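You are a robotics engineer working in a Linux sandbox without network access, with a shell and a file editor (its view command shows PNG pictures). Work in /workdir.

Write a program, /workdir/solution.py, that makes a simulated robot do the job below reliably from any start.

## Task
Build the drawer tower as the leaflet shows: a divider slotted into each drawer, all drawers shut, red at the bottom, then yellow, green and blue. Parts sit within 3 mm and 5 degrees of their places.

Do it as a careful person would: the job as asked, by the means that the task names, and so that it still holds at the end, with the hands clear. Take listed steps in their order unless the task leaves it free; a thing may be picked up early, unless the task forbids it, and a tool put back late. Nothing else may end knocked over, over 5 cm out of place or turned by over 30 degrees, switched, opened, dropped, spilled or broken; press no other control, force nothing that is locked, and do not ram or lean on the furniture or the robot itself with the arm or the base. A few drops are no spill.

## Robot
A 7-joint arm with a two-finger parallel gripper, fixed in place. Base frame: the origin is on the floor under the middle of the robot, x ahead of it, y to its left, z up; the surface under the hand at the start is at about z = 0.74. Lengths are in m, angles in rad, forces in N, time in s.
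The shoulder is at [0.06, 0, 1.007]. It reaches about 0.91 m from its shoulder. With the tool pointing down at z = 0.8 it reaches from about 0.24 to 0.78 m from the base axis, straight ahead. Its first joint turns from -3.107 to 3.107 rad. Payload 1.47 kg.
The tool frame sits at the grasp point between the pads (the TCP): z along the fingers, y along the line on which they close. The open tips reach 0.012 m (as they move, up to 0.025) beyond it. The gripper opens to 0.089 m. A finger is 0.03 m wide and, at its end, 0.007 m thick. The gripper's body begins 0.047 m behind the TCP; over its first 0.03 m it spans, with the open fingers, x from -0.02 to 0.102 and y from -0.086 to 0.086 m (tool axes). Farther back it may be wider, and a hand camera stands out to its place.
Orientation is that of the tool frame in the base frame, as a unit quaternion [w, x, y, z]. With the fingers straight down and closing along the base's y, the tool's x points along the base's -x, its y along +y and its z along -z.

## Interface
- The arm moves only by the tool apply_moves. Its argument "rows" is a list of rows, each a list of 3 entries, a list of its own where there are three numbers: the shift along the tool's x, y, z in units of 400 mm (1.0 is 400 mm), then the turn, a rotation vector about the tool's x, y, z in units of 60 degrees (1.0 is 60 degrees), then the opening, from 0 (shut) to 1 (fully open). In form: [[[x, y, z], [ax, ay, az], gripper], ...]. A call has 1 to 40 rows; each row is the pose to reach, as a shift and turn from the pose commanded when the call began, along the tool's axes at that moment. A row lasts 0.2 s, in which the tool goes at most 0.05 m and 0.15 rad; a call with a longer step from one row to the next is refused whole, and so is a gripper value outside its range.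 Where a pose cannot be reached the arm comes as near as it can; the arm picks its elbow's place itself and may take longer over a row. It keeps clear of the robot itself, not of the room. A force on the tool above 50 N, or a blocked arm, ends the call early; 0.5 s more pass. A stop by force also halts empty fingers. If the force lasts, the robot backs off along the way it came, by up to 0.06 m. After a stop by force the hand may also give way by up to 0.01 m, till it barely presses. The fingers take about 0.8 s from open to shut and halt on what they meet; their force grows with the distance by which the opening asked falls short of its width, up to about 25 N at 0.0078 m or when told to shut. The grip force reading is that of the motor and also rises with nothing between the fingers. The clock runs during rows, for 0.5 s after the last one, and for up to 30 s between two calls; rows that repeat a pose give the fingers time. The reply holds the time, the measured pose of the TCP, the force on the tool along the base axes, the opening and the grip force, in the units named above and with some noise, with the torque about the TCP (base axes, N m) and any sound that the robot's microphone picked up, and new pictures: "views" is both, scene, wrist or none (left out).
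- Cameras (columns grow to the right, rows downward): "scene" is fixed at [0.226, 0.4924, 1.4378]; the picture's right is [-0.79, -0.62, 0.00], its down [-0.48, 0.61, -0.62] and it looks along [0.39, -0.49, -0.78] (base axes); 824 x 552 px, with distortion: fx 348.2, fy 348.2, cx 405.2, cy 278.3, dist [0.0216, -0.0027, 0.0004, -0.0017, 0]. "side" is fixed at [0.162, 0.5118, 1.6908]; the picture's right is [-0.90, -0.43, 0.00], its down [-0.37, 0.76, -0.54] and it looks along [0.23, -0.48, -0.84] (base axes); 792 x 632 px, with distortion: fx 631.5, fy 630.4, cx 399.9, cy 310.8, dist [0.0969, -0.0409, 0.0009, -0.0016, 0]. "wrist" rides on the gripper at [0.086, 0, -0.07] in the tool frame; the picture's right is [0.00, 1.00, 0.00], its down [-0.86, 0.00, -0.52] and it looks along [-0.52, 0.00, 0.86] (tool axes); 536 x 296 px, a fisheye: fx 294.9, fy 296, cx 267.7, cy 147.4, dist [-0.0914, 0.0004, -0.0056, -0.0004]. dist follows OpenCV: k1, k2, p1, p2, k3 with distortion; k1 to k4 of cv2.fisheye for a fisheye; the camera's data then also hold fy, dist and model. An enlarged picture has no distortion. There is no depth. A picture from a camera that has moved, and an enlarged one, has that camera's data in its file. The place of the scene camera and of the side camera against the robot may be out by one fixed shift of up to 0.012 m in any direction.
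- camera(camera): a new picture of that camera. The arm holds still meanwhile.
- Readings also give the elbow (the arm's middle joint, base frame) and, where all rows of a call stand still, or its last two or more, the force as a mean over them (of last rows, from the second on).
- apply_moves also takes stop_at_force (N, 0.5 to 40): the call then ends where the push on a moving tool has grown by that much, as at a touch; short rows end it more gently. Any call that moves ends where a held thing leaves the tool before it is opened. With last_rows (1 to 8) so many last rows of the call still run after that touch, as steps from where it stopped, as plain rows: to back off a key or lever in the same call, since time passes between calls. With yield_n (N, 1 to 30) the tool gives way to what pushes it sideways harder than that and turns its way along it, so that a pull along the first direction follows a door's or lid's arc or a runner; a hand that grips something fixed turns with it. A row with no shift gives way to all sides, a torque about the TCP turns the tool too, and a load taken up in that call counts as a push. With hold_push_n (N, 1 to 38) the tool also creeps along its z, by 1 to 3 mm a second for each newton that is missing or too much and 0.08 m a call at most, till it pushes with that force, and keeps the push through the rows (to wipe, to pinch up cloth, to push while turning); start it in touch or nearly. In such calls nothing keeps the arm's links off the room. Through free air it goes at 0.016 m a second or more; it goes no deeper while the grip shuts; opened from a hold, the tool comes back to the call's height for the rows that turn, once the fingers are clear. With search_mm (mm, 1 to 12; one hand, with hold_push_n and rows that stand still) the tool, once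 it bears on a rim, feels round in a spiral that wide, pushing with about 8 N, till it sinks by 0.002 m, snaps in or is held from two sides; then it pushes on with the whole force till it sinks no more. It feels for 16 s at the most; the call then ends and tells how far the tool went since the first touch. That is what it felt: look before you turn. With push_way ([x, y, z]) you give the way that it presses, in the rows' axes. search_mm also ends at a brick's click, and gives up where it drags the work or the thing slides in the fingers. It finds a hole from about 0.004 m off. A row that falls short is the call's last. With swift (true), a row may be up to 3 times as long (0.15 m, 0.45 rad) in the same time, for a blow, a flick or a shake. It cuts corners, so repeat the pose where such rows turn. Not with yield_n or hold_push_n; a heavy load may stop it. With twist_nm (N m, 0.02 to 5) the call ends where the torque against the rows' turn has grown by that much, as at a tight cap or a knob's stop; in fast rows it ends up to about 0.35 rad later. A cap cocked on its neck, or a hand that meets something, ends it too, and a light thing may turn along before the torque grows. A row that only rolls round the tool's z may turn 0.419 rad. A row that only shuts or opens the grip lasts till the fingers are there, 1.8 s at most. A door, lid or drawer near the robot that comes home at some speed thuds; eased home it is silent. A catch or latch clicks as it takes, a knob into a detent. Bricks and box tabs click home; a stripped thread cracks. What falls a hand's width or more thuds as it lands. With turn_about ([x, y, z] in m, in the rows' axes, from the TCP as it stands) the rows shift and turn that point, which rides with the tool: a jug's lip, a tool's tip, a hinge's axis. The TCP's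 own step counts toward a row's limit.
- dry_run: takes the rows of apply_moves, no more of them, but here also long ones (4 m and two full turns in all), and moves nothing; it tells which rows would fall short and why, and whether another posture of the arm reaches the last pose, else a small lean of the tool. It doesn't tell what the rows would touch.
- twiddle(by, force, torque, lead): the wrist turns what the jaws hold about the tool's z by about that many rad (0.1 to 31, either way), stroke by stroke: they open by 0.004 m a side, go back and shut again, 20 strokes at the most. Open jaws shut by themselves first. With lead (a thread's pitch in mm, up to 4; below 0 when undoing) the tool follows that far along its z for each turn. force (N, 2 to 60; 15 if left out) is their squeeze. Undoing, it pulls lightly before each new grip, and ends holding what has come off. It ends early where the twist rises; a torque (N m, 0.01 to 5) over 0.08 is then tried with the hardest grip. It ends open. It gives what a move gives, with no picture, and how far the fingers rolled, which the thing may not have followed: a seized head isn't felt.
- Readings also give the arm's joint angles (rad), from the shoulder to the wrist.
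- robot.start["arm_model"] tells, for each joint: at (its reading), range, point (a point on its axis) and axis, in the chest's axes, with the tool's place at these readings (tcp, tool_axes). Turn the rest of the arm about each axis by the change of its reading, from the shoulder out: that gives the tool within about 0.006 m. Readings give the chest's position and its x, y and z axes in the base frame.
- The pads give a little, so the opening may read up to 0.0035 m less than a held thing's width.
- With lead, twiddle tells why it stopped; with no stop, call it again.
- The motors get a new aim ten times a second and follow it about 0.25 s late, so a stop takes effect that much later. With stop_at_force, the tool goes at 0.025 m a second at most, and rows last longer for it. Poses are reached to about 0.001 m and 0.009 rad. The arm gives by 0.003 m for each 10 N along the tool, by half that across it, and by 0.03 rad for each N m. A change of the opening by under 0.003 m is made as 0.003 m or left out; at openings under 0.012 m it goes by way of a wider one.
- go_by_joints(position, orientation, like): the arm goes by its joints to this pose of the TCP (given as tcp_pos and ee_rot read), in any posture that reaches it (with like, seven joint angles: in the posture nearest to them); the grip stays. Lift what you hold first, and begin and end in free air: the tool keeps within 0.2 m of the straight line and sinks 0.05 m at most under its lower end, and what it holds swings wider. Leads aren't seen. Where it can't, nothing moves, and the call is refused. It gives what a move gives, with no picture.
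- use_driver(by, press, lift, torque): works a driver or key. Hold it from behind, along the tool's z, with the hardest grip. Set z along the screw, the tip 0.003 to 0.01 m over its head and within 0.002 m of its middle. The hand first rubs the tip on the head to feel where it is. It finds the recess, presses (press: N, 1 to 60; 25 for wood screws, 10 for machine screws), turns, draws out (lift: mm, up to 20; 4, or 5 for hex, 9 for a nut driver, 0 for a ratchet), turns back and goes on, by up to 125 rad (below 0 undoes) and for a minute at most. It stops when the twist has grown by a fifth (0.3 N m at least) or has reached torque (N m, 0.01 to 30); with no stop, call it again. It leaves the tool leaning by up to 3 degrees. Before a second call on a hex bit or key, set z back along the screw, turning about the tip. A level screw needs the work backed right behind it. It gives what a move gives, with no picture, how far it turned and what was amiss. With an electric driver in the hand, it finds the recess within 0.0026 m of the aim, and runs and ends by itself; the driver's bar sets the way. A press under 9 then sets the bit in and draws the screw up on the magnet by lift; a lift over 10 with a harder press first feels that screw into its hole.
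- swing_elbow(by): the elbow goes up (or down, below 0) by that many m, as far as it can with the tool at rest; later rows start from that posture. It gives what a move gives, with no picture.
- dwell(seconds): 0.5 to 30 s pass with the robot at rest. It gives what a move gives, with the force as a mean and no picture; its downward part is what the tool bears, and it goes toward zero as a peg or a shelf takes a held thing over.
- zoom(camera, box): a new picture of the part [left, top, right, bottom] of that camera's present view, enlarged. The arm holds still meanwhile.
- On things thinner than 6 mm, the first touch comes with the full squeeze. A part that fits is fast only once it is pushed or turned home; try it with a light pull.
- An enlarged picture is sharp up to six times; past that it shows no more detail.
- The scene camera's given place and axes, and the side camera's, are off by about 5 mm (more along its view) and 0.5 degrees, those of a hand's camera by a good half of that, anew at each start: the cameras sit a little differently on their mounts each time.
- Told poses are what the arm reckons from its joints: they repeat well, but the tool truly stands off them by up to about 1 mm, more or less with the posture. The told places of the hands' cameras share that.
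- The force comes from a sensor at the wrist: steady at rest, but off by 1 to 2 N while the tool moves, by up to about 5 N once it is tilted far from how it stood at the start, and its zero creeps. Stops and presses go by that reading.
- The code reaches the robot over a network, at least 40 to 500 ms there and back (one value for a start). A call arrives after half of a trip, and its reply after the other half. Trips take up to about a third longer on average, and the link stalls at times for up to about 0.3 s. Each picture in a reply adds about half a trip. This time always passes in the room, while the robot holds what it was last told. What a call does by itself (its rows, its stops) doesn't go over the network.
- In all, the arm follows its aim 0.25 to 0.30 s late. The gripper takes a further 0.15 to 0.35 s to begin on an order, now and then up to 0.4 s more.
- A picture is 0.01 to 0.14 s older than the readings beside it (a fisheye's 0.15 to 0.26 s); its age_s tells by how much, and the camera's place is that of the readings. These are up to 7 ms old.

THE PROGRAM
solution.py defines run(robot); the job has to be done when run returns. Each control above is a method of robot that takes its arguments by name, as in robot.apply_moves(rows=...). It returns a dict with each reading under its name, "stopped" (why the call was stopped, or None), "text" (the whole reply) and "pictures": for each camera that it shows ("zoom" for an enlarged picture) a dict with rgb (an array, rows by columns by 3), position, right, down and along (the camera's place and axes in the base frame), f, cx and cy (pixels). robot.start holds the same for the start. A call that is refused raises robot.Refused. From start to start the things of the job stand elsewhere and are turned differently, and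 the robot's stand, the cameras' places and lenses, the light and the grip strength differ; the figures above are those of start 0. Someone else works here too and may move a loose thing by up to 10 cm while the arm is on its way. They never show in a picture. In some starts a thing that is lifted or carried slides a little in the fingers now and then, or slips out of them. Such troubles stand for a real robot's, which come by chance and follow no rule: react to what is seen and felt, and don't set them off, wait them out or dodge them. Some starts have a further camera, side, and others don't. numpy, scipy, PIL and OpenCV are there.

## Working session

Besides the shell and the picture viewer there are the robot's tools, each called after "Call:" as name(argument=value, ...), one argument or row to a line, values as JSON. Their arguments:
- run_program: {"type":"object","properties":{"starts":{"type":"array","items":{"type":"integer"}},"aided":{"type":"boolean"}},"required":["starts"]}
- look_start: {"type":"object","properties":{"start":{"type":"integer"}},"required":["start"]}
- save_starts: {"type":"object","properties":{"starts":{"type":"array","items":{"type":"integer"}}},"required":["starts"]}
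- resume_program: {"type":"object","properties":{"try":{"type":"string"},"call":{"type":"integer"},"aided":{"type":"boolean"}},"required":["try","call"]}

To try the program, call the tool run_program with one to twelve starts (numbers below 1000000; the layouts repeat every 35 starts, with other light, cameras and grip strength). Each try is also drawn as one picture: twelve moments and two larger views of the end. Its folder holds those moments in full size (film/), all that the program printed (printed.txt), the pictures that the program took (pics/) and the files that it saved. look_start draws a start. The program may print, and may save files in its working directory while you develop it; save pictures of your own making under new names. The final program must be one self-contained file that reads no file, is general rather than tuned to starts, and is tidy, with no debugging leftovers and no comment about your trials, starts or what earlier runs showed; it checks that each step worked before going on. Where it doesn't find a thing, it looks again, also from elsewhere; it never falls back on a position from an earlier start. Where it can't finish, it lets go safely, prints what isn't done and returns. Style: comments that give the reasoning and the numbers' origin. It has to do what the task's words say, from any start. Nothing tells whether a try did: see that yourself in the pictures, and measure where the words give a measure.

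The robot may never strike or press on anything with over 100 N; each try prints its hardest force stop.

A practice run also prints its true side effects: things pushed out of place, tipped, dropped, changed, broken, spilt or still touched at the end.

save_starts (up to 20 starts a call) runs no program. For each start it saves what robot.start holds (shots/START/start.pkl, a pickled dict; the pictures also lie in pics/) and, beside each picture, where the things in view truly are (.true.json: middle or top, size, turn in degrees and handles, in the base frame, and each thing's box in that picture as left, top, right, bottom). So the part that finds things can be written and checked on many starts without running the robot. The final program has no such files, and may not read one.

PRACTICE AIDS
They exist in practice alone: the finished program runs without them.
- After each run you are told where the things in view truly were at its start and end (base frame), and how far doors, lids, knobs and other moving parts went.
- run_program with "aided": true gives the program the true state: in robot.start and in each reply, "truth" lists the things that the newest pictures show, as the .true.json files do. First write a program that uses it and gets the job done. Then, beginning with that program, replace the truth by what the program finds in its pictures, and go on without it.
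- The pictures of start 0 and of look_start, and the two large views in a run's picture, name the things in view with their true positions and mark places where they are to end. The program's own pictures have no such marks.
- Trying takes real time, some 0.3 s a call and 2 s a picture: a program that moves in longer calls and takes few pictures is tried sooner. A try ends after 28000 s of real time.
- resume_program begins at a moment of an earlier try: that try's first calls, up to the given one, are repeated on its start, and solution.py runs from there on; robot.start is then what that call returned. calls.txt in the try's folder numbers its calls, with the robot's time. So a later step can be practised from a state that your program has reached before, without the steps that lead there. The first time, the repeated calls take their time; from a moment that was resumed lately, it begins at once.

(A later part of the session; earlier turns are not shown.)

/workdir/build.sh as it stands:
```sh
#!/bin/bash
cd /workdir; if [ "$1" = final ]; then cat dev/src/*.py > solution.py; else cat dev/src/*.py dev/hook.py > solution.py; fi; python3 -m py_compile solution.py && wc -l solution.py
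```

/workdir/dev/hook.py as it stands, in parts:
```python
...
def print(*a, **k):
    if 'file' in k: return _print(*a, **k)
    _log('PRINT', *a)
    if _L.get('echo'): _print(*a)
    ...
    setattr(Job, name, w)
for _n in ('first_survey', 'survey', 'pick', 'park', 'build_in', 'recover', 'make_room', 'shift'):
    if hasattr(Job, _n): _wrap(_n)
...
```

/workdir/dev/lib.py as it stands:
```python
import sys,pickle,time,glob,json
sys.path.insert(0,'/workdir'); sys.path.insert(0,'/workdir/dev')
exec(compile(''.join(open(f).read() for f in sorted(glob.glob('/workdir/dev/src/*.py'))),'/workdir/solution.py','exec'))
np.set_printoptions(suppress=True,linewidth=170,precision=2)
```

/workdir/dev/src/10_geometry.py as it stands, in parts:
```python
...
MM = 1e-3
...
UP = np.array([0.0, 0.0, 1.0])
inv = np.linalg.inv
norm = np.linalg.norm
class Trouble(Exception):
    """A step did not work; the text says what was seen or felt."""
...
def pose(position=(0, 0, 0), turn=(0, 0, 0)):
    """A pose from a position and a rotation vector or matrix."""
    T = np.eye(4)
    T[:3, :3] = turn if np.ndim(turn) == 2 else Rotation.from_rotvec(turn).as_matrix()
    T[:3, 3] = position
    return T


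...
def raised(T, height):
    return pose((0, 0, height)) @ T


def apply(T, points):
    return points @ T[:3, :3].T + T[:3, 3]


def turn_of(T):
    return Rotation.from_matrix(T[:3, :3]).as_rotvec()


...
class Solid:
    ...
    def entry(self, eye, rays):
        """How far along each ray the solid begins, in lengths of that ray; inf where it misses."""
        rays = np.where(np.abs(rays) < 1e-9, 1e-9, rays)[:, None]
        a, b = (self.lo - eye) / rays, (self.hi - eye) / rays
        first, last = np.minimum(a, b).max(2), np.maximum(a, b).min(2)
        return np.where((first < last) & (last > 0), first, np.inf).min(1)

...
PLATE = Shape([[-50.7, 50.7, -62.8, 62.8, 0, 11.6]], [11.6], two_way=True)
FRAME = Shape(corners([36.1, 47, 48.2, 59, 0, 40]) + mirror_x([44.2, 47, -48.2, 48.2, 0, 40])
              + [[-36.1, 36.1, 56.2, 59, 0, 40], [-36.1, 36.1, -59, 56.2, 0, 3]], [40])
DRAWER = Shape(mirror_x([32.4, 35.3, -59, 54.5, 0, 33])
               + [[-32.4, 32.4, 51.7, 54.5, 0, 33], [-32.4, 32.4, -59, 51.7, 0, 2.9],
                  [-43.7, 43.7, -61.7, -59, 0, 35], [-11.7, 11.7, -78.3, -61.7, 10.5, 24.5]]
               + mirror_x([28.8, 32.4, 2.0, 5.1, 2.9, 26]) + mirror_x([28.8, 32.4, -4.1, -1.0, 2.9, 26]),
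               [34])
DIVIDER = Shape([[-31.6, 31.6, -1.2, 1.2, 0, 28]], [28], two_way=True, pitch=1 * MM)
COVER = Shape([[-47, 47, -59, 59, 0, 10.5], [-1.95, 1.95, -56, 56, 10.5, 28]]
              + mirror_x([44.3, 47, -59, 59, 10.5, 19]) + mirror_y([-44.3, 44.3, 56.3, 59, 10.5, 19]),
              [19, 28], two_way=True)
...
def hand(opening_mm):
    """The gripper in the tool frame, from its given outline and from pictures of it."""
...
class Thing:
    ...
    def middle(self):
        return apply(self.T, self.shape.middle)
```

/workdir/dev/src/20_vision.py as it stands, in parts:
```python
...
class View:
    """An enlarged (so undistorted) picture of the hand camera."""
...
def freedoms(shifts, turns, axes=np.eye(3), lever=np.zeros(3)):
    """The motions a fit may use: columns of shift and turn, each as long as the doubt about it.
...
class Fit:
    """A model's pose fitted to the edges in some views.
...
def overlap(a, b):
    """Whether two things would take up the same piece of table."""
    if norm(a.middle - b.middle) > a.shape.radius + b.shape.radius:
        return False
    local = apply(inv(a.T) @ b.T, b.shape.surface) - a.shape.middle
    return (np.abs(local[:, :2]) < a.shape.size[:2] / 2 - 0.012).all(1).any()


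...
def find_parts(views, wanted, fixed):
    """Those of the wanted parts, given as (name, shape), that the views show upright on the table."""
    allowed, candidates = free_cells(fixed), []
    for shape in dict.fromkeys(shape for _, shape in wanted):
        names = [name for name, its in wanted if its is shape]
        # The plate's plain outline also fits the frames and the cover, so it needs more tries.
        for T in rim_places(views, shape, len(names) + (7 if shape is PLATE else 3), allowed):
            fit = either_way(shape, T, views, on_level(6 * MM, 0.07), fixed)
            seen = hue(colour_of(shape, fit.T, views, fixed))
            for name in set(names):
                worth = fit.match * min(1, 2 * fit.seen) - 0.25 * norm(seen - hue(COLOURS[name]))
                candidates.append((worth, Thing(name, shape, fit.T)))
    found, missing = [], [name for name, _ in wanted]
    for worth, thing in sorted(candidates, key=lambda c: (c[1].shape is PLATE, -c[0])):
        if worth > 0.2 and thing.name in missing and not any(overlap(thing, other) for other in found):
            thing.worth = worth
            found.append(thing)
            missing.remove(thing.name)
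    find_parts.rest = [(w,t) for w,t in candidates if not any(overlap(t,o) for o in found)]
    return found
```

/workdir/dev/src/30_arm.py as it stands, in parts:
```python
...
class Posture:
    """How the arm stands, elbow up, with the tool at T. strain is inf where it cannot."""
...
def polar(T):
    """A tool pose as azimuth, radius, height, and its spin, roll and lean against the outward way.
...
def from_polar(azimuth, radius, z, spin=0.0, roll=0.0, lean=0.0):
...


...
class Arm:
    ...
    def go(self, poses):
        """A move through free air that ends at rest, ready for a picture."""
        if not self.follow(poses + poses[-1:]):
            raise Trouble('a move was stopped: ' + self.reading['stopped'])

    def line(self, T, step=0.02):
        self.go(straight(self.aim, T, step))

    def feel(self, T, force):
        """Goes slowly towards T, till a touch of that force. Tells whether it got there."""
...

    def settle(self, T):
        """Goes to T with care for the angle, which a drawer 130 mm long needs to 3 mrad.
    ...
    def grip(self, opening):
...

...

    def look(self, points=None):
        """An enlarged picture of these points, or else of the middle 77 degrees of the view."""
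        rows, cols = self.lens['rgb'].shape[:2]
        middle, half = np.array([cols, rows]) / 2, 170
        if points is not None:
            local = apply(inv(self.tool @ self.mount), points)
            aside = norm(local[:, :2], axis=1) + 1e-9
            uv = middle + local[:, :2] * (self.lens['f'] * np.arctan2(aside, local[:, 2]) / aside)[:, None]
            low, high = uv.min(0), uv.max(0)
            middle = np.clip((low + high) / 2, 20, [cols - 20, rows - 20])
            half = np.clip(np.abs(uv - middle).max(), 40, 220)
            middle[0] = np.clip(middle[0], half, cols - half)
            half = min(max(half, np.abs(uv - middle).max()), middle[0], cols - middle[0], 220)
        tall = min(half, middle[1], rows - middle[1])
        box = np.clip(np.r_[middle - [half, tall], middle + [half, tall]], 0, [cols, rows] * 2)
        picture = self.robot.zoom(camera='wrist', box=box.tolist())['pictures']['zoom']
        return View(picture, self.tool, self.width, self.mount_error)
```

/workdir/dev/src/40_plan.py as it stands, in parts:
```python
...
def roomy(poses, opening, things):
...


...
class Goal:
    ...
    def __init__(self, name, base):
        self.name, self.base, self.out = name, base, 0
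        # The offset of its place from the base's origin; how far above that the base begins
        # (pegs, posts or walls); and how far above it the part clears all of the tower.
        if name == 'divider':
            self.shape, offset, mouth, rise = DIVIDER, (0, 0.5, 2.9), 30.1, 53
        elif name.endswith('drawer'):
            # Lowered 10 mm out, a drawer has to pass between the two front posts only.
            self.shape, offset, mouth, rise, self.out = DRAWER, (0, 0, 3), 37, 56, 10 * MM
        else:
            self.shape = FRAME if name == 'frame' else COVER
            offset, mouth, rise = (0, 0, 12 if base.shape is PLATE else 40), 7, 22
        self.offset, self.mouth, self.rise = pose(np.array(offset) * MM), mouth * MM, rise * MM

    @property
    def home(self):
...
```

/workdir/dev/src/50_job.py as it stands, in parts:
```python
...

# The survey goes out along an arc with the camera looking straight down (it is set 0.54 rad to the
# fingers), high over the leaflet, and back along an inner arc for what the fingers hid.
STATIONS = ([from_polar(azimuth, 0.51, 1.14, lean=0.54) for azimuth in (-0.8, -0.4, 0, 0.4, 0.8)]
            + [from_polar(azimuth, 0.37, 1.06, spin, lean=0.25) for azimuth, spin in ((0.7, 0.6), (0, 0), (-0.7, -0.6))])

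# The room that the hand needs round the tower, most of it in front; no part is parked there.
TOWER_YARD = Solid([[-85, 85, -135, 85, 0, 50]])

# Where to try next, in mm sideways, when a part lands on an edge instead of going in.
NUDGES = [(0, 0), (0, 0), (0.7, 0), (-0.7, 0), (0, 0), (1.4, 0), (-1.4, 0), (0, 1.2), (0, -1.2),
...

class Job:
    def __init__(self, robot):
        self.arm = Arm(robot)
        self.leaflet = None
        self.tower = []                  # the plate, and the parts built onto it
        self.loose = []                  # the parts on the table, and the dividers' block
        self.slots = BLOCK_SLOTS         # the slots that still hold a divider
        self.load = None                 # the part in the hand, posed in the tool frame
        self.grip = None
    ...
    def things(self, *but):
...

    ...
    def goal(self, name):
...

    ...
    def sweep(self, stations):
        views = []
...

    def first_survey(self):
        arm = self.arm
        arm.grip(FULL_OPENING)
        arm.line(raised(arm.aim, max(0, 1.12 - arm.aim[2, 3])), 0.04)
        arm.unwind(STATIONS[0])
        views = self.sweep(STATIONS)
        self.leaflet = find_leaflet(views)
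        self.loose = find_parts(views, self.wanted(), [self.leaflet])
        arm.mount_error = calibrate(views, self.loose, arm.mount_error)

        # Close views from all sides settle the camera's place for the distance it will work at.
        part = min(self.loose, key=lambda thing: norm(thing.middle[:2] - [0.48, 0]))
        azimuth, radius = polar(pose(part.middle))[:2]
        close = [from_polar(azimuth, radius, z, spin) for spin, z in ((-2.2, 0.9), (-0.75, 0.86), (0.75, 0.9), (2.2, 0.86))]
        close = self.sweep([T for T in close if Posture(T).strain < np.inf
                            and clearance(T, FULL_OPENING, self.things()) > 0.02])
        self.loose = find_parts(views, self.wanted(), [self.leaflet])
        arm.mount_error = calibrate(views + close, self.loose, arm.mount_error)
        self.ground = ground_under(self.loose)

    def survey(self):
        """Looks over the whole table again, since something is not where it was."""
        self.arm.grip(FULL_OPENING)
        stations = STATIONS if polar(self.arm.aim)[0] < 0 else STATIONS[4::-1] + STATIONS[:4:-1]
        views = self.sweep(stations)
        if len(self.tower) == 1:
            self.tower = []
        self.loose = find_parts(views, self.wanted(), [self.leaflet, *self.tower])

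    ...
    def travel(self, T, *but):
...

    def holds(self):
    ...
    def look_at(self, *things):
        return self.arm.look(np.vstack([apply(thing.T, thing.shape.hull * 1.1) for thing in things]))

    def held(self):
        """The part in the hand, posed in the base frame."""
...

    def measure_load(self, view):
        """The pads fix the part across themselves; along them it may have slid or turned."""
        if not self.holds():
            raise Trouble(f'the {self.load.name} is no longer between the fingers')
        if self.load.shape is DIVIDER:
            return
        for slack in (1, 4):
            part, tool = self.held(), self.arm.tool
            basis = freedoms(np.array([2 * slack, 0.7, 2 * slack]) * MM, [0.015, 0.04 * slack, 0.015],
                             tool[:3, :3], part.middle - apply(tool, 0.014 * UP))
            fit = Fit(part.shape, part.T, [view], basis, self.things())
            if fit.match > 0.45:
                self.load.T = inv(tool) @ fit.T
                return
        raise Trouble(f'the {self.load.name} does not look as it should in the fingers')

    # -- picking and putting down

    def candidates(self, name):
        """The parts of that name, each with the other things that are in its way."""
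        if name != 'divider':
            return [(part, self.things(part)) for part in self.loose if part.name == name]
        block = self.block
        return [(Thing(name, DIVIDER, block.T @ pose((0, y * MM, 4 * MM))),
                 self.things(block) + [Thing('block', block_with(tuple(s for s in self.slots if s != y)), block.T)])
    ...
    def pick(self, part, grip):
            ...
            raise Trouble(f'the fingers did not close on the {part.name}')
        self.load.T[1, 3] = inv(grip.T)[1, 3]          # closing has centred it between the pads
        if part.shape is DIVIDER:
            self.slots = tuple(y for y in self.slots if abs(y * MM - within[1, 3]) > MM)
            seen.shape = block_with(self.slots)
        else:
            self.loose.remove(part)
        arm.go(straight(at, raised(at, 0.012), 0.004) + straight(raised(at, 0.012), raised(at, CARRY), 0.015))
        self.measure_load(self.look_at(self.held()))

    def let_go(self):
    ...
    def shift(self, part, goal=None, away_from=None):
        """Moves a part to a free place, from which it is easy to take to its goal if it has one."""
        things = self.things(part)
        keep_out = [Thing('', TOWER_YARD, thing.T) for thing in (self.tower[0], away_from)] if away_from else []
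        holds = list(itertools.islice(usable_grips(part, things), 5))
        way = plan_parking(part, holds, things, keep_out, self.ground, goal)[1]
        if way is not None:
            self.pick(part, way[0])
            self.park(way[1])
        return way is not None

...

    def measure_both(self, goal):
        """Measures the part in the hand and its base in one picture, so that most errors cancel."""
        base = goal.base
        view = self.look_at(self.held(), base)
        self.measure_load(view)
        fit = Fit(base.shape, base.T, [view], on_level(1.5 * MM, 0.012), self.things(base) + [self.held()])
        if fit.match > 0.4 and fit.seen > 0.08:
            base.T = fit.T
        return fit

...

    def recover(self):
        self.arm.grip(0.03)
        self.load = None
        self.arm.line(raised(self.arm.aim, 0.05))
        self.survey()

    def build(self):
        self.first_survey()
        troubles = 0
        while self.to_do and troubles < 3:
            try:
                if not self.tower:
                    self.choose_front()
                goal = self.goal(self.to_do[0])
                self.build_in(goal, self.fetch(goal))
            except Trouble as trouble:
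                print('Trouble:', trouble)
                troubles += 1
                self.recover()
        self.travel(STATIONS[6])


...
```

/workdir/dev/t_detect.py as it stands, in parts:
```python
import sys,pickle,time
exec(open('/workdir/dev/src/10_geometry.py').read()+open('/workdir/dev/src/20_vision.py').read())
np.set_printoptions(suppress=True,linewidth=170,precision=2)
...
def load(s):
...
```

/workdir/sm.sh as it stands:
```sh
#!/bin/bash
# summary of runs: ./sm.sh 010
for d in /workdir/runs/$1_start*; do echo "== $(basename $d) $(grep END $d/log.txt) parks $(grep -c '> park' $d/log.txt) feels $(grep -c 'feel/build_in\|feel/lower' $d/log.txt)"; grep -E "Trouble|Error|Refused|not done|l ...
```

```bash
cd /workdir/dev/src && python3 - <<'E'
import re
p='30_arm.py'; s=open(p).read()
a=s.index('    def look(self, points=None):')
s=s[:a]+'''    def look(self, points=None):
        """An enlarged picture of those of the points that are in view, or else of the view's middle."""
        size = np.array(self.lens['rgb'].shape[1::-1], float)
        low, high = size / 2 - 170, size / 2 + 170
        if points is not None:
            camera = self.mount @ self.mount_error
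            points = apply(inv(self.tool), points)
            free = hand(int(round(self.width / MM))).entry(camera[:3, 3], points - camera[:3, 3]) > 1
            local = apply(inv(camera), points[free])
            local = local[(np.abs(local[:, :2]) < local[:, 2:] * [1.3, 0.75]).all(1)]
            if len(local) > 8:
                # The enlargement is the square round the box's corners, once they are undistorted.
                slopes = local[:, :2] / local[:, 2:]
                left, right = np.sort([slopes.min(0) - 0.06, slopes.max(0) + 0.06], axis=0)
                box = np.array([left, [left[0], right[1]], [right[0], left[1]], right])
                aside = norm(box, axis=1)[:, None] + 1e-9
                uv = size / 2 + self.lens['f'] * np.arctan(aside) / aside * box
                low = np.array([uv[[0, 1], 0].mean(), uv[[0, 2], 1].mean()])
                high = np.array([uv[[2, 3], 0].mean(), uv[[1, 3], 1].mean()])
        box = np.r_[np.clip(low, 0, size - 20), np.clip(high, 20, size)]
        picture = self.robot.zoom(camera='wrist', box=box.tolist())['pictures']['zoom']
        return View(picture, self.tool, self.width, self.mount_error)
'''
s=s.replace('''            raise Trouble('a move was stopped: ' + self.reading['stopped'])

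    def line(''','''            raise Trouble('a move was stopped: ' + self.reading['stopped'])
        # After a stop the aim is known only by a noisy reading; later landings put that right.
        self.aim = pose((self.tool[:3, 3] - self.aim[:3, 3]) / 4) @ self.aim

    def line(''')
open(p,'w').write(s)

p='50_job.py'; s=open(p).read()
a=s.index('# The survey goes out'); b=s.index('# The room that the hand')
s=s[:a]+'''# The survey goes out along an arc with the camera looking straight down (it is set 0.54 rad to the
# fingers), twice raising its eye to the leaflet, and back along an inner arc for what the fingers hid.
STATIONS = ([from_polar(azimuth, 0.45, 1.2, lean=0.9) if abs(azimuth) == 0.2 else from_polar(azimuth, 0.51, 1.14, lean=0.54)
             for azimuth in (-0.8, -0.4, -0.2, 0, 0.2, 0.4, 0.8)]
            + [from_polar(azimuth, 0.37, 1.06, spin, lean=0.25) for azimuth, spin in ((0.7, 0.6), (0, 0), (-0.7, -0.6))])

'''+s[b:]
a=s.index('# Where to try next'); b=s.index('class Job')
s=s[:a]+'''# Where to try next, in steps of a goal's play, when a part lands on an edge instead of going in.
NUDGES = [(0, 0), (0, 0), (1, 0), (-1, 0), (0, 1), (0, -1), (1, 1), (-1, -1), (1, -1), (-1, 1), (2, 0), (-2, 0)]


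'''+s[b:]
s=s.replace("stations = STATIONS if polar(self.arm.aim)[0] < 0 else STATIONS[4::-1] + STATIONS[:4:-1]\n        views = self.sweep(stations)","views = self.sweep(STATIONS)")
s=s.replace("return self.arm.look(np.vstack([apply(thing.T, thing.shape.hull * 1.1) for thing in things]))","return self.arm.look(np.vstack([apply(thing.T, thing.shape.points) for thing in things]))")
a=s.index('    def measure_load'); b=s.index('    # -- picking and putting')
s=s[:a]+'''    def measure_load(self):
        """The pads fix the part across themselves; along them it may have slid or turned.

        A little play across them is allowed for the camera's own errors, which the base shares.
        """
        if not self.holds():
            raise Trouble(f'the {self.load.name} is no longer between the fingers')
        view, tool = self.look_at(self.held()), self.arm.tool
        for slack in (1, 4):
            slid = self.load.T @ self.grip.T
            start = tool @ pose(slid[:3, 3] * [1, 0, 1], turn_of(slid) * [0, 1, 0]) @ inv(self.grip.T)
            axes = np.c_[np.cross(tool[:3, 1], UP), tool[:3, 1], UP]
            basis = freedoms(np.array([2 * slack, 1, 2 * slack]) * MM, [0, 0.04 * slack, 0.006],
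                             axes, apply(start, self.load.shape.middle) - apply(tool, 0.014 * UP))
            fit = Fit(self.load.shape, start, [view], basis, self.things())
            if self.load.shape is DIVIDER:
                return
            if fit.match > 0.45:
                self.load.T = inv(tool) @ fit.T
                return
        raise Trouble(f'the {self.load.name} does not look as it should in the fingers')

'''+s[b:]
s=s.replace("self.measure_load(self.look_at(self.held()))","self.measure_load()")
s=s.replace('''                self.pick(part, way[0])
                return way[1]''','''                within = inv(goal.base.T) @ way[1]
                self.sight(goal, *way)
                self.pick(part, way[0])
                return goal.base.T @ within''')
a=s.index('    def measure_both'); b=s.index('    def recover')
s=s[:a]+'''    def sight(self, goal, grip, seat):
        """Measures the base while the hand is empty, since a part in the hand would hide it.

        The hand is turned as it will be with the part, so the camera's errors cancel.
        """
        base, T = goal.base, raised(seat @ grip.T, goal.rise)
        ahead = np.cross(T[:3, 1], UP)
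        centred = pose(0.7 * ahead * ((base.middle - T[:3, 3]) @ ahead)) @ T
        self.arm.grip(NARROW)
        self.travel(centred if Posture(centred).strain < np.inf and roomy([centred], NARROW, self.things()) else T)
        fit = Fit(base.shape, base.T, [self.look_at(base)], freedoms([3 * MM, 3 * MM, 1.5 * MM], [0, 0, 0.02]),
                  self.things(base))
        if fit.match < 0.4:
            raise Trouble(f'the {base.name} is not where it was')
        base.T = fit.T

    def height_over(self, seat):
        return (self.held().middle - apply(seat, self.load.shape.middle))[2]

    def tool_for(self, T):
        """The tool's pose that puts the part in the hand at T."""
        return T @ inv(self.load.T)

    def lower(self, goal, seat):
        """Lowers the part by touch, trying a little aside whenever it lands on an edge."""
        arm = self.arm
        for nudge in NUDGES:
            aimed = pose(goal.base.T[:3, :2] @ (goal.play * nudge)) @ seat
            arm.line(self.tool_for(raised(aimed, goal.mouth + 6 * MM)))
            self.measure_load()
            arm.settle(self.tool_for(raised(aimed, goal.mouth + 3 * MM)))
            touched = not arm.feel(self.tool_for(raised(aimed, -3 * MM)), 3)
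            if 1.5 * MM < self.height_over(seat) < 0.65 * goal.mouth:
                # It has gone in, but rubs on the tapers that centre it.
                arm.feel(raised(arm.aim, -self.height_over(seat) - 3 * MM), 7)
            self.measure_load()
            if not touched:
                raise Trouble(f'there is nothing under the {goal.name}')
            if self.height_over(seat) < 2.5 * MM:
                return aimed
        raise Trouble(f'the {goal.name} does not go into its place')

    def shut(self, goal, lowered):
        """Slides the drawer in, swinging its back end aside if that meets a post."""
        arm = self.arm
        # Half a millimetre is left, since a push would shift the light frames in their play.
        lifted = raised(lowered, self.height_over(lowered) + 0.6 * MM)
        for swing in (0, 0, 1, -1, 2, -2, 3, -3):
            start = lifted @ pose((0, -44 * MM, 0), (0, 0, 0.005 * swing)) @ pose((0, 44 * MM, 0))
            arm.settle(self.tool_for(start))
            arm.feel(self.tool_for(start @ pose((0, goal.out - 0.5 * MM, 0))), 2)
            self.measure_load()
            if (inv(goal.home) @ self.held().T)[1, 3] > -2 * MM:
                return
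        raise Trouble(f'the {goal.name} does not shut')

    def build_in(self, goal, seat):
        if goal.shape in (FRAME, COVER):
            # The pegs have half a millimetre of play, which must not add up from tier to tier.
            drift = (self.tower[0].middle - goal.base.middle) * [1, 1, 0]
            seat = pose(np.clip(drift, -0.4 * MM, 0.4 * MM)) @ seat
        self.travel(self.tool_for(raised(seat, goal.rise)))
        self.measure_load()
        lowered = self.lower(goal, seat)
        if goal.out:
            self.shut(goal, lowered)
        part = self.held()
        self.let_go()
        part.T = goal.home
        fit = Fit(part.shape, part.T, [self.look_at(part)], freedoms([2 * MM] * 3, [0.03] * 3), self.things())
        print(goal.name, round(fit.match, 2), np.round((inv(goal.home) @ fit.T)[:3, 3] / MM, 1), np.round(turn_of(inv(goal.home) @ fit.T) * 1e3))
        self.tower.append(part)

'''+s[b:]
s=s.replace("self.travel(STATIONS[6])","self.travel(STATIONS[-2])")
s=s.replace("class Job:","NARROW = 0.013           # an opening at which the fingers hide little\n\n\nclass Job:")
open(p,'w').write(s)

p='40_plan.py'; s=open(p).read()
s=s.replace('''        # (pegs, posts or walls); and how far above it the part clears all of the tower.
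        if name == 'divider':
            self.shape, offset, mouth, rise = DIVIDER, (0, 0.5, 2.9), 30.1, 53''','''        # (pegs, posts or walls); how far above it the part clears all of the tower; and by how
        # much it may miss in x and y and still go in.
        if name == 'divider':
            self.shape, offset, mouth, rise, play = DIVIDER, (0, 0.5, 2.9), 30.1, 53, (0.8, 1.2)''')
s=s.replace("self.shape, offset, mouth, rise, self.out = DRAWER, (0, 0, 3), 37, 56, 10 * MM","self.shape, offset, mouth, rise, play, self.out = DRAWER, (0, 0, 3), 37, 56, (0.7, 0), 10 * MM")
s=s.replace("offset, mouth, rise = (0, 0, 12 if base.shape is PLATE else 40), 7, 22","offset, mouth, rise, play = (0, 0, 12 if base.shape is PLATE else 40), 7, 22, (1.3, 1.3)")
s=s.replace("mouth * MM, rise * MM\n","mouth * MM, rise * MM\n        self.play = np.array(play) * MM\n")
open(p,'w').write(s)
p='20_vision.py'; s=open(p).read()
s=s.replace("            thing.worth = worth\n","").replace("    find_parts.rest = [(w,t) for w,t in candidates if not any(overlap(t,o) for o in found)]\n","")
open(p,'w').write(s)
E
cd /workdir; sed -i "s/'first_survey', 'survey', 'pick'/'first_survey', 'survey', 'sight', 'pick'/" dev/hook.py; ./build.sh
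```

```text
1451 solution.py
```

Call:
run_program(
  starts=[1,3,5],
)

```text
start 1: the program ran to its end; ended at 718 s after 369 calls; force stops 0; side effects: none; picture: runs/011_start1/film.png
truly, at the start (base frame, m): weighted foot plate middle [0.451, 0.024, 0.749], turned -36.0 degrees; tier frame middle [0.349, 0.185, 0.763], turned -78.0 degrees; red stacking drawer middle [0.544, -0.239, 0.757], turned -89.0 degrees; black divider middle [0.36, -0.384, 0.758], turned -81.0 degrees; tier frame middle [0.528, 0.17, 0.763], turned -95.0 degrees; yellow stacking drawer middle [0.356, -0.124, 0.757], turned -93.0 degrees; black divider middle [0.396, -0.379, 0.758], turned -81.0 degrees; tier frame middle [0.363, 0.361, 0.763], turned 42.0 degrees; green stacking drawer middle [0.549, -0.126, 0.757], turned -90.0 degrees; black divider middle [0.431, -0.373, 0.758], turned -81.0 degrees; tier frame middle [0.546, 0.357, 0.763], turned -7.0 degrees; blue stacking drawer middle [0.36, -0.244, 0.757], turned -91.0 degrees; black divider middle [0.467, -0.367, 0.758], turned -81.0 degrees; tower top cover middle [0.708, -0.265, 0.754], turned -177.0 degrees; drawer tower leaflet middle [0.766, 0.139, 0.873], turned -90.0 degrees; divider block middle [0.414, -0.376, 0.746], turned -81.0 degrees
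truly, at the end (base frame, m): weighted foot plate middle [0.384, 0.043, 0.749], turned -37.0 degrees; tier frame middle [0.384, 0.043, 0.815], turned 143.0 degrees; red stacking drawer middle [0.394, 0.054, 0.772], turned 143.0 degrees; black divider middle [0.385, 0.044, 0.892], turned -37.0 degrees; tier frame middle [0.385, 0.043, 0.775], turned 143.0 degrees; yellow stacking drawer middle [0.392, 0.054, 0.812], turned 143.0 degrees; black divider middle [0.385, 0.044, 0.852], turned -37.0 degrees; tier frame middle [0.385, 0.043, 0.855], turned 143.0 degrees; green stacking drawer middle [0.393, 0.054, 0.852], turned 143.0 degrees; black divider middle [0.385, 0.044, 0.812], turned -37.0 degrees; tier frame middle [0.385, 0.043, 0.895], turned 143.0 degrees; blue stacking drawer middle [0.393, 0.054, 0.892], turned 143.0 degrees; black divider middle [0.386, 0.044, 0.772], turned -37.0 degrees; tower top cover middle [0.385, 0.043, 0.926], turned -37.0 degrees; drawer tower leaflet middle [0.766, 0.139, 0.873], turned -90.0 degrees

start 3: the program ran to its end; ended at 922 s after 411 calls; force stops 0; side effects: none; picture: runs/011_start3/film.png
truly, at the start (base frame, m): weighted foot plate middle [0.535, 0.025, 0.749], turned -43.0 degrees; tier frame middle [0.338, 0.155, 0.763], turned -132.0 degrees; red stacking drawer middle [0.575, -0.265, 0.757], turned -78.0 degrees; black divider middle [0.331, -0.367, 0.758], turned -100.0 degrees; tier frame middle [0.514, 0.185, 0.763], turned -113.0 degrees; yellow stacking drawer middle [0.35, -0.093, 0.757], turned -51.0 degrees; black divider middle [0.366, -0.374, 0.758], turned -100.0 degrees; tier frame middle [0.354, 0.439, 0.763], turned -150.0 degrees; green stacking drawer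 middle [0.529, -0.133, 0.757], turned -90.0 degrees; black divider middle [0.401, -0.38, 0.758], turned -100.0 degrees; tier frame middle [0.531, 0.365, 0.763], turned 23.0 degrees; blue stacking drawer middle [0.401, -0.241, 0.757], turned -92.0 degrees; black divider middle [0.437, -0.387, 0.758], turned -100.0 degrees; tower top cover middle [0.676, -0.408, 0.754], turned -14.0 degrees; divider block middle [0.384, -0.377, 0.746], turned -100.0 degrees
truly, at the end (base frame, m): weighted foot plate middle [0.535, 0.025, 0.749], turned -43.0 degrees; tier frame middle [0.535, 0.025, 0.855], turned 137.0 degrees; red stacking drawer middle [0.543, 0.035, 0.772], turned 137.0 degrees; black divider middle [0.534, 0.025, 0.892], turned -42.0 degrees; tier frame middle [0.535, 0.025, 0.775], turned 137.0 degrees; yellow stacking drawer middle [0.543, 0.035, 0.812], turned 137.0 degrees; black divider middle [0.535, 0.025, 0.852], turned -42.0 degrees; tier frame middle [0.535, 0.025, 0.895], turned 137.0 degrees; green stacking drawer middle [0.544, 0.035, 0.852], turned 138.0 degrees; black divider middle [0.534, 0.025, 0.812], turned -43.0 degrees; tier frame middle [0.535, 0.025, 0.815], turned 137.0 degrees; blue stacking drawer middle [0.544, 0.035, 0.892], turned 137.0 degrees; black divider middle [0.534, 0.025, 0.772], turned -42.0 degrees; tower top cover middle [0.536, 0.025, 0.926], turned -43.0 degrees; drawer tower leaflet middle [0.776, 0.04, 0.873], turned -103.0 degrees

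start 5: the program ran to its end; ended at 488 s after 265 calls; force stops 0; side effects: none; picture: runs/011_start5/film.png
truly, at the start (base frame, m): weighted foot plate middle [0.65, 0.018, 0.749], turned 111.0 degrees; tier frame middle [0.494, 0.025, 0.763], turned -164.0 degrees; red stacking drawer middle [0.818, -0.26, 0.757], turned -135.0 degrees; black divider middle [0.441, -0.357, 0.758], turned -103.0 degrees; tier frame middle [0.666, 0.178, 0.763], turned -146.0 degrees; yellow stacking drawer middle [0.464, -0.112, 0.757], turned -87.0 degrees; black divider middle [0.477, -0.365, 0.758], turned -103.0 degrees; tier frame middle [0.491, 0.303, 0.763], turned 45.0 degrees; green stacking drawer middle [0.645, -0.139, 0.757], turned -89.0 degrees; black divider middle [0.512, -0.373, 0.758], turned -103.0 degrees; tier frame middle [0.642, 0.351, 0.763], turned -1.0 degrees; blue stacking drawer middle [0.443, -0.234, 0.757], turned -96.0 degrees; black divider middle [0.547, -0.382, 0.758], turned -103.0 degrees; tower top cover middle [0.678, -0.439, 0.754], turned 58.0 degrees; divider block middle [0.494, -0.369, 0.746], turned -103.0 degrees
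truly, at the end (base frame, m): weighted foot plate middle [0.65, 0.018, 0.749], turned 111.0 degrees; tier frame middle [0.65, 0.018, 0.775], turned -69.0 degrees; red stacking drawer middle [0.637, 0.013, 0.772], turned -70.0 degrees; black divider middle [0.648, 0.018, 0.812], turned 111.0 degrees; tier frame middle [0.65, 0.018, 0.815], turned -69.0 degrees; yellow stacking drawer middle [0.636, 0.014, 0.812], turned -69.0 degrees; black divider middle [0.649, 0.018, 0.772], turned 110.0 degrees; tier frame middle [0.65, 0.018, 0.855], turned -69.0 degrees; green stacking drawer middle [0.645, -0.139, 0.757], turned -89.0 degrees; black divider middle [0.51, -0.373, 0.758], turned -103.0 degrees; tier frame middle [0.642, 0.351, 0.763], turned -1.0 degrees; blue stacking drawer middle [0.443, -0.234, 0.757], turned -96.0 degrees; black divider middle [0.546, -0.381, 0.758], turned -103.0 degrees; tower top cover middle [0.678, -0.439, 0.754], turned 58.0 degrees
```

```bash
cd /workdir; ./sm.sh 011; for s in 1 3 5; do echo == $s; grep -E "PRINT|^> (shift|make|park|recover)" runs/011_start$s/log.txt | cut -c1-130; done
```

```text
== 011_start1 END 14 clock 718.2 cpu 52 parks 0 feels 13
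PRINT Trouble: the plate is not where it was
== 011_start3 END 14 clock 921.3 cpu 56 parks 2 feels 14
PRINT Trouble: the frame is not where it was
== 011_start5 END 7 clock 488.2 cpu 55 parks 0 feels 7
PRINT Trouble: the frame is not where it was
PRINT Trouble: the frame does not look as it should in the fingers
PRINT Trouble: the frame is not where it was
== 1
PRINT Trouble: the plate is not where it was
> recover cpu 27
PRINT frame 0.68 [-0.8 -0.2  0.4] [ 0. 19.  0.]
PRINT red drawer 0.68 [-0.  -1.1 -0.4] [-1. -4. -1.]
PRINT divider 0.83 [-0.3 -0.5  0.7] [2. 1. 3.]
PRINT frame 0.66 [-1.   0.   0.8] [ 2. 16. -2.]
PRINT yellow drawer 0.64 [ 0.4 -0.3 -0.3] [ 4. -3.  2.]
PRINT divider 0.77 [-0.2 -0.2  0.5] [1. 1. 3.]
PRINT frame 0.61 [0.5 0.1 0.5] [ -1. -13.  -4.]
PRINT green drawer 0.66 [ 0.9 -0.4 -0.3] [ 4. -4. -2.]
PRINT divider 0.75 [-0.2 -0.2  0.3] [ 1. -7.  4.]
PRINT frame 0.62 [0.3 0.2 0.6] [ -2. -14.   2.]
PRINT blue drawer 0.64 [-0.2 -0.7 -0.1] [ 3. -4.  2.]
PRINT divider 0.81 [-0.1 -0.1  0.4] [ 0. -0.  3.]
PRINT cover 0.66 [-0.8 -0.6 -0.4] [ 0. -4.  3.]
== 3
PRINT Trouble: the frame is not where it was
> recover cpu 26
PRINT frame 0.69 [ 0.4 -0.2  0. ] [ 2. -9.  0.]
PRINT red drawer 0.65 [ 0.2 -0.8 -0.1] [ 3. -0. -0.]
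PRINT divider 0.84 [0.2 1.1 0.5] [5. 0. 2.]
PRINT frame 0.65 [-0.2 -0.8 -0.3] [ 1. -1.  0.]
> shift yellow drawer yellow drawer cpu 38
> park  cpu 40
PRINT yellow drawer 0.7 [ 0.4 -0.6 -0. ] [ 0.  1. -1.]
PRINT divider 0.81 [ 0.2 -0.1  0.5] [-7.  6. -6.]
PRINT frame 0.68 [ 0.6 -0.3 -0.2] [ 5. -8. -0.]
PRINT green drawer 0.65 [-0.4 -1.  -0.1] [2. 1. 1.]
PRINT divider 0.82 [ 0.7  0.4 -0. ] [ 5. -1. -0.]
PRINT frame 0.62 [-0.1  0.2  0.4] [  3. -14.   3.]
PRINT blue drawer 0.63 [ 0.3 -0.9  0.2] [ 3.  0. -2.]
PRINT divider 0.86 [0.3 0.1 0.2] [-4.  1. -3.]
> shift cover cover cpu 50
> park  cpu 54
PRINT cover 0.73 [-0.3 -0.3 -0.3] [ 4. -3.  0.]
== 5
PRINT Trouble: the frame is not where it was
> recover cpu 27
PRINT frame 0.63 [-1.   0.9  1.2] [ 5. 15. -0.]
PRINT red drawer 0.54 [-0.3 -1.2 -0.4] [ 0. -0.  1.]
PRINT divider 0.8 [-0.3 -0.2  1.1] [-4.  5. -1.]
PRINT frame 0.52 [0.4 0.3 0.2] [ 1. -6. -2.]
PRINT yellow drawer 0.51 [-0.2 -1.2 -0.2] [ 3. -0. -2.]
PRINT divider 0.73 [-0.6 -0.9  0.7] [-3. -1.  3.]
PRINT Trouble: the frame does not look as it should in the fingers
> recover cpu 41
PRINT Trouble: the frame is not where it was
> recover cpu 48
```

```bash
cd /workdir; grep -n "does not look" runs/011_start5/log.txt; grep -B26 -A3 "does not look" runs/011_start5/log.txt | cut -c1-160; grep "  M " runs/011_start5/log.txt | cut -c1-600; grep "fit.*measure_load frame" runs/011_start5/log.txt | head -12 | cut -c1-120
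```

```text
230:PRINT Trouble: the frame does not look as it should in the fingers
  t=356 go/line n=6 z=0.8814 err [-0.9 -0.4  0.3  0.2 -2.   0.1] F [-0.3, -0.1, 0.4] w 0.0127 j3 -0.02 j6 1.01 j7 1.24  
    fit v[69] w divider m=0.73 seen=0.51 f=1020 d [-0.6 -0.9  0.7 -2.9 -0.7  2.9]
PRINT divider 0.73 [-0.6 -0.9  0.7] [-3. -1.  3.]
> sight frame   ('grip', array([45.6,  0. , 42.5]), np.float64(-0.0)) cpu 40
  t=357 grip/sight n=2 z=0.8811 err [-0.7 -0.2 -0.1  1.4 -0.4  0.1] F [-0.2, -0.2, 0.5] w 0.0127 j3 -0.02 j6 1.01 j7 1.24  
  t=362 go/travel n=19 z=0.8966 err [-0.2  0.1 -0.2  3.6  2.7 -5.5] F [0.1, -0.1, 0.8] w 0.0127 j3 0.22 j6 1.09 j7 -0.32  
    fit v[70] w frame m=0.64 seen=0.47 f=578 d [-0.8 -0.3 -0.6  0.   0.  -2.4]
> pick frame  ('grip', array([45.6,  0. , 42.5]), np.float64(-0.0)) cpu 41
  t=363 grip/pick n=2 z=0.8966 err [-0.2  0.1 -0.1  3.6  2.7 -5.5] F [0.1, -0.1, 0.8] w 0.018 j3 0.22 j6 1.09 j7 -0.32  
  t=369 go/travel n=25 z=0.8350 err [-0.2  0.1  0.2 -1.5 -3.7 -1.2] F [0.0, -0.1, 0.9] w 0.018 j3 0.68 j6 0.94 j7 -1.43  
    fit v[71] pick frame m=0.53 seen=0.64 f=547 d [-0.3 -0.9  0.   0.   0.   0.3]
    fit v[71] pick frame m=0.45 seen=0.64 f=547 d [0.3 0.9 0.  0.  0.  0.2]
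  t=370 go/line n=2 z=0.8223 err [-1.1 -0.1 -0.2 -1.5 -3.7 -1.5] F [0.2, -0.2, 0.6] w 0.018 j3 0.67 j6 0.91 j7 -1.42  
  t=373 feel/pick n=10 z=0.7825 err [-0.2  0.4  0.  -1.5 -3.7 -1.5] F [-0.1, 0.2, 0.4] w 0.018 j3 0.62 j6 0.84 j7 -1.40  
  t=374 grip/pick n=2 z=0.7825 err [-0.2  0.2  0.  -1.5 -3.7 -1.5] F [0.1, 0.3, 0.4] w 0.0029 j3 0.62 j6 0.84 j7 -1.40  
  t=377 go/pick n=9 z=0.8504 err [ 0.1  0.4 -0.1  0.8  1.8 -1.5] F [0.0, 0.0, 0.2] w 0.0029 j3 0.69 j6 0.97 j7 -1.45  
    fit v[72] pick frame m=0.62 seen=0.43 f=297 d [-0.3  0.  -0.2  2.8 -0.  -1.7]
> build_in frame  cpu 41
  t=384 go/travel n=31 z=0.8965 err [-0.2 -0.5  0.1 -0.4 -2.5 -0.6] F [-0.2, 0.2, -0.1] w 0.0029 j3 0.21 j6 1.09 j7 -0.32  
    fit v[73] build_in frame m=0.48 seen=0.43 f=298 d [-0.9 -1.6  0.7 -0.9 -0.  -1. ]
  t=385 go/line n=2 z=0.8867 err [-0.2 -0.2  0.  -0.7 -1.6  0.2] F [-0.2, 0.1, 0.1] w 0.0029 j3 0.21 j6 1.07 j7 -0.32  
    fit v[74] lower frame m=0.49 seen=0.43 f=294 d [-1.2 -0.1 -0.4 -1.7 -0.  -1. ]
  t=386 go/line n=2 z=0.8841 err [ 0.1  0.   0.  -1.3 -0.1  0.1] F [0.1, -0.4, 0.0] w 0.0029 j3 0.21 j6 1.07 j7 -0.32  
  t=388 feel/lower n=4 z=0.8743 err [0.6 0.  3.2 0.6 0.3 0.1] F [-0.3, 0.3, 1.4] w 0.0029 j3 0.20 j6 1.04 j7 -0.32 stopped in row 4: the force on the tool chang
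    fit v[75] lower frame m=0.44 seen=0.43 f=296 d [-1.   0.2  0.5  2.7 -0.  -2.4]
    fit v[75] lower frame m=0.44 seen=0.43 f=296 d [-1.   0.2  0.6  3.   0.  -2.6]
PRINT Trouble: the frame does not look as it should in the fingers
> recover cpu 41
  t=390 grip/recover n=2 z=0.8744 err [-0.9 -0.2  0.1  0.6  0.3  0.1] F [-0.1, -0.1, 1.0] w 0.03 j3 0.20 j6 1.04 j7 -0.32  
  t=391 go/line n=4 z=0.9250 err [-0.9  0.4  0.7  0.6  0.3  0.1] F [-0.3, -0.3, 0.8] w 0.03 j3 0.21 j6 1.16 j7 -0.33  
  M [ 0.7  1.9 -5.4  0.4 -4.2 -2.2] [('leaflet', [921.4, 109.4], -97.4), ('frame', [641.3, 352.1], -1.1), ('frame', [492.7, 26.2], -164.0), ('yellow drawer', [463.9, -111.5], -86.7), ('frame', [489.8, 304.6], 45.0), ('frame', [665.2, 178.9], -146.1), ('cover', [679.1, -435.4], 58.2), ('green drawer', [644.8, -137.9], -88.9), ('red drawer', [817.5, -258.9], -135.4), ('blue drawer', [443.1, -233.8], -96.2), ('block', [492.9, -368.7], 76.7), ('plate', [648.9, 18.6], 110.7)]
  M [ 0.7  1.9 -5.4  0.4 -4.2 -2.2] [('leaflet', [921.4, 109.4], -97.4), ('yellow drawer', [463.8, -111.1], -86.7), ('frame', [641.3, 351.9], -1.1), ('frame', [451.8, 107.6], -164.6), ('frame', [665.2, 178.8], -146.1), ('frame', [489.9, 304.2], 45.0), ('cover', [678.5, -435.1], 58.1), ('red drawer', [817.8, -259.3], -135.3), ('green drawer', [644.8, -137.9], -88.8), ('blue drawer', [443.1, -233.6], -96.1), ('block', [492.9, -368.6], 76.6), ('plate', [648.7, 18.4], 110.5)]
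  M [ 0.7  1.9 -5.4  0.4 -4.2 -2.2] [('leaflet', [921.4, 109.4], -97.4), ('plate', [648.6, 17.3], -69.4), ('frame', [648.8, 18.0], -69.6), ('red drawer', [637.0, 13.9], -69.5), ('divider', [648.6, 18.3], -69.5), ('frame', [648.8, 18.5], -69.7), ('yellow drawer', [637.2, 14.1], -69.7), ('divider', [648.8, 18.4], -69.7), ('frame', [641.4, 352.0], -1.2), ('cover', [678.6, -435.1], 58.0), ('block', [491.8, -368.4], 76.7), ('blue drawer', [443.1, -233.7], -96.1), ('green drawer', [644.9, -137.9], -88.8)]
  M [ 0.7  1.9 -5.4  0.4 -4.2 -2.2] [('leaflet', [921.4, 109.4], -97.4), ('plate', [648.6, 17.3], -69.4), ('frame', [648.8, 18.0], -69.6), ('red drawer', [637.0, 13.9], -69.5), ('divider', [648.6, 18.3], -69.5), ('frame', [648.8, 18.5], -69.7), ('yellow drawer', [637.2, 14.1], -69.7), ('divider', [648.8, 18.4], -69.7), ('frame', [641.3, 351.9], -1.1), ('cover', [678.6, -435.1], 58.0), ('block', [491.9, -368.4], 76.7), ('green drawer', [644.9, -138.0], -88.8), ('blue drawer', [443.2, -233.6], -96.2)]
```

```bash
cd /workdir/dev && OMP_NUM_THREADS=1 python3 ov.py 011_start5 70 75 71 71r
```

```text
(no output)
```

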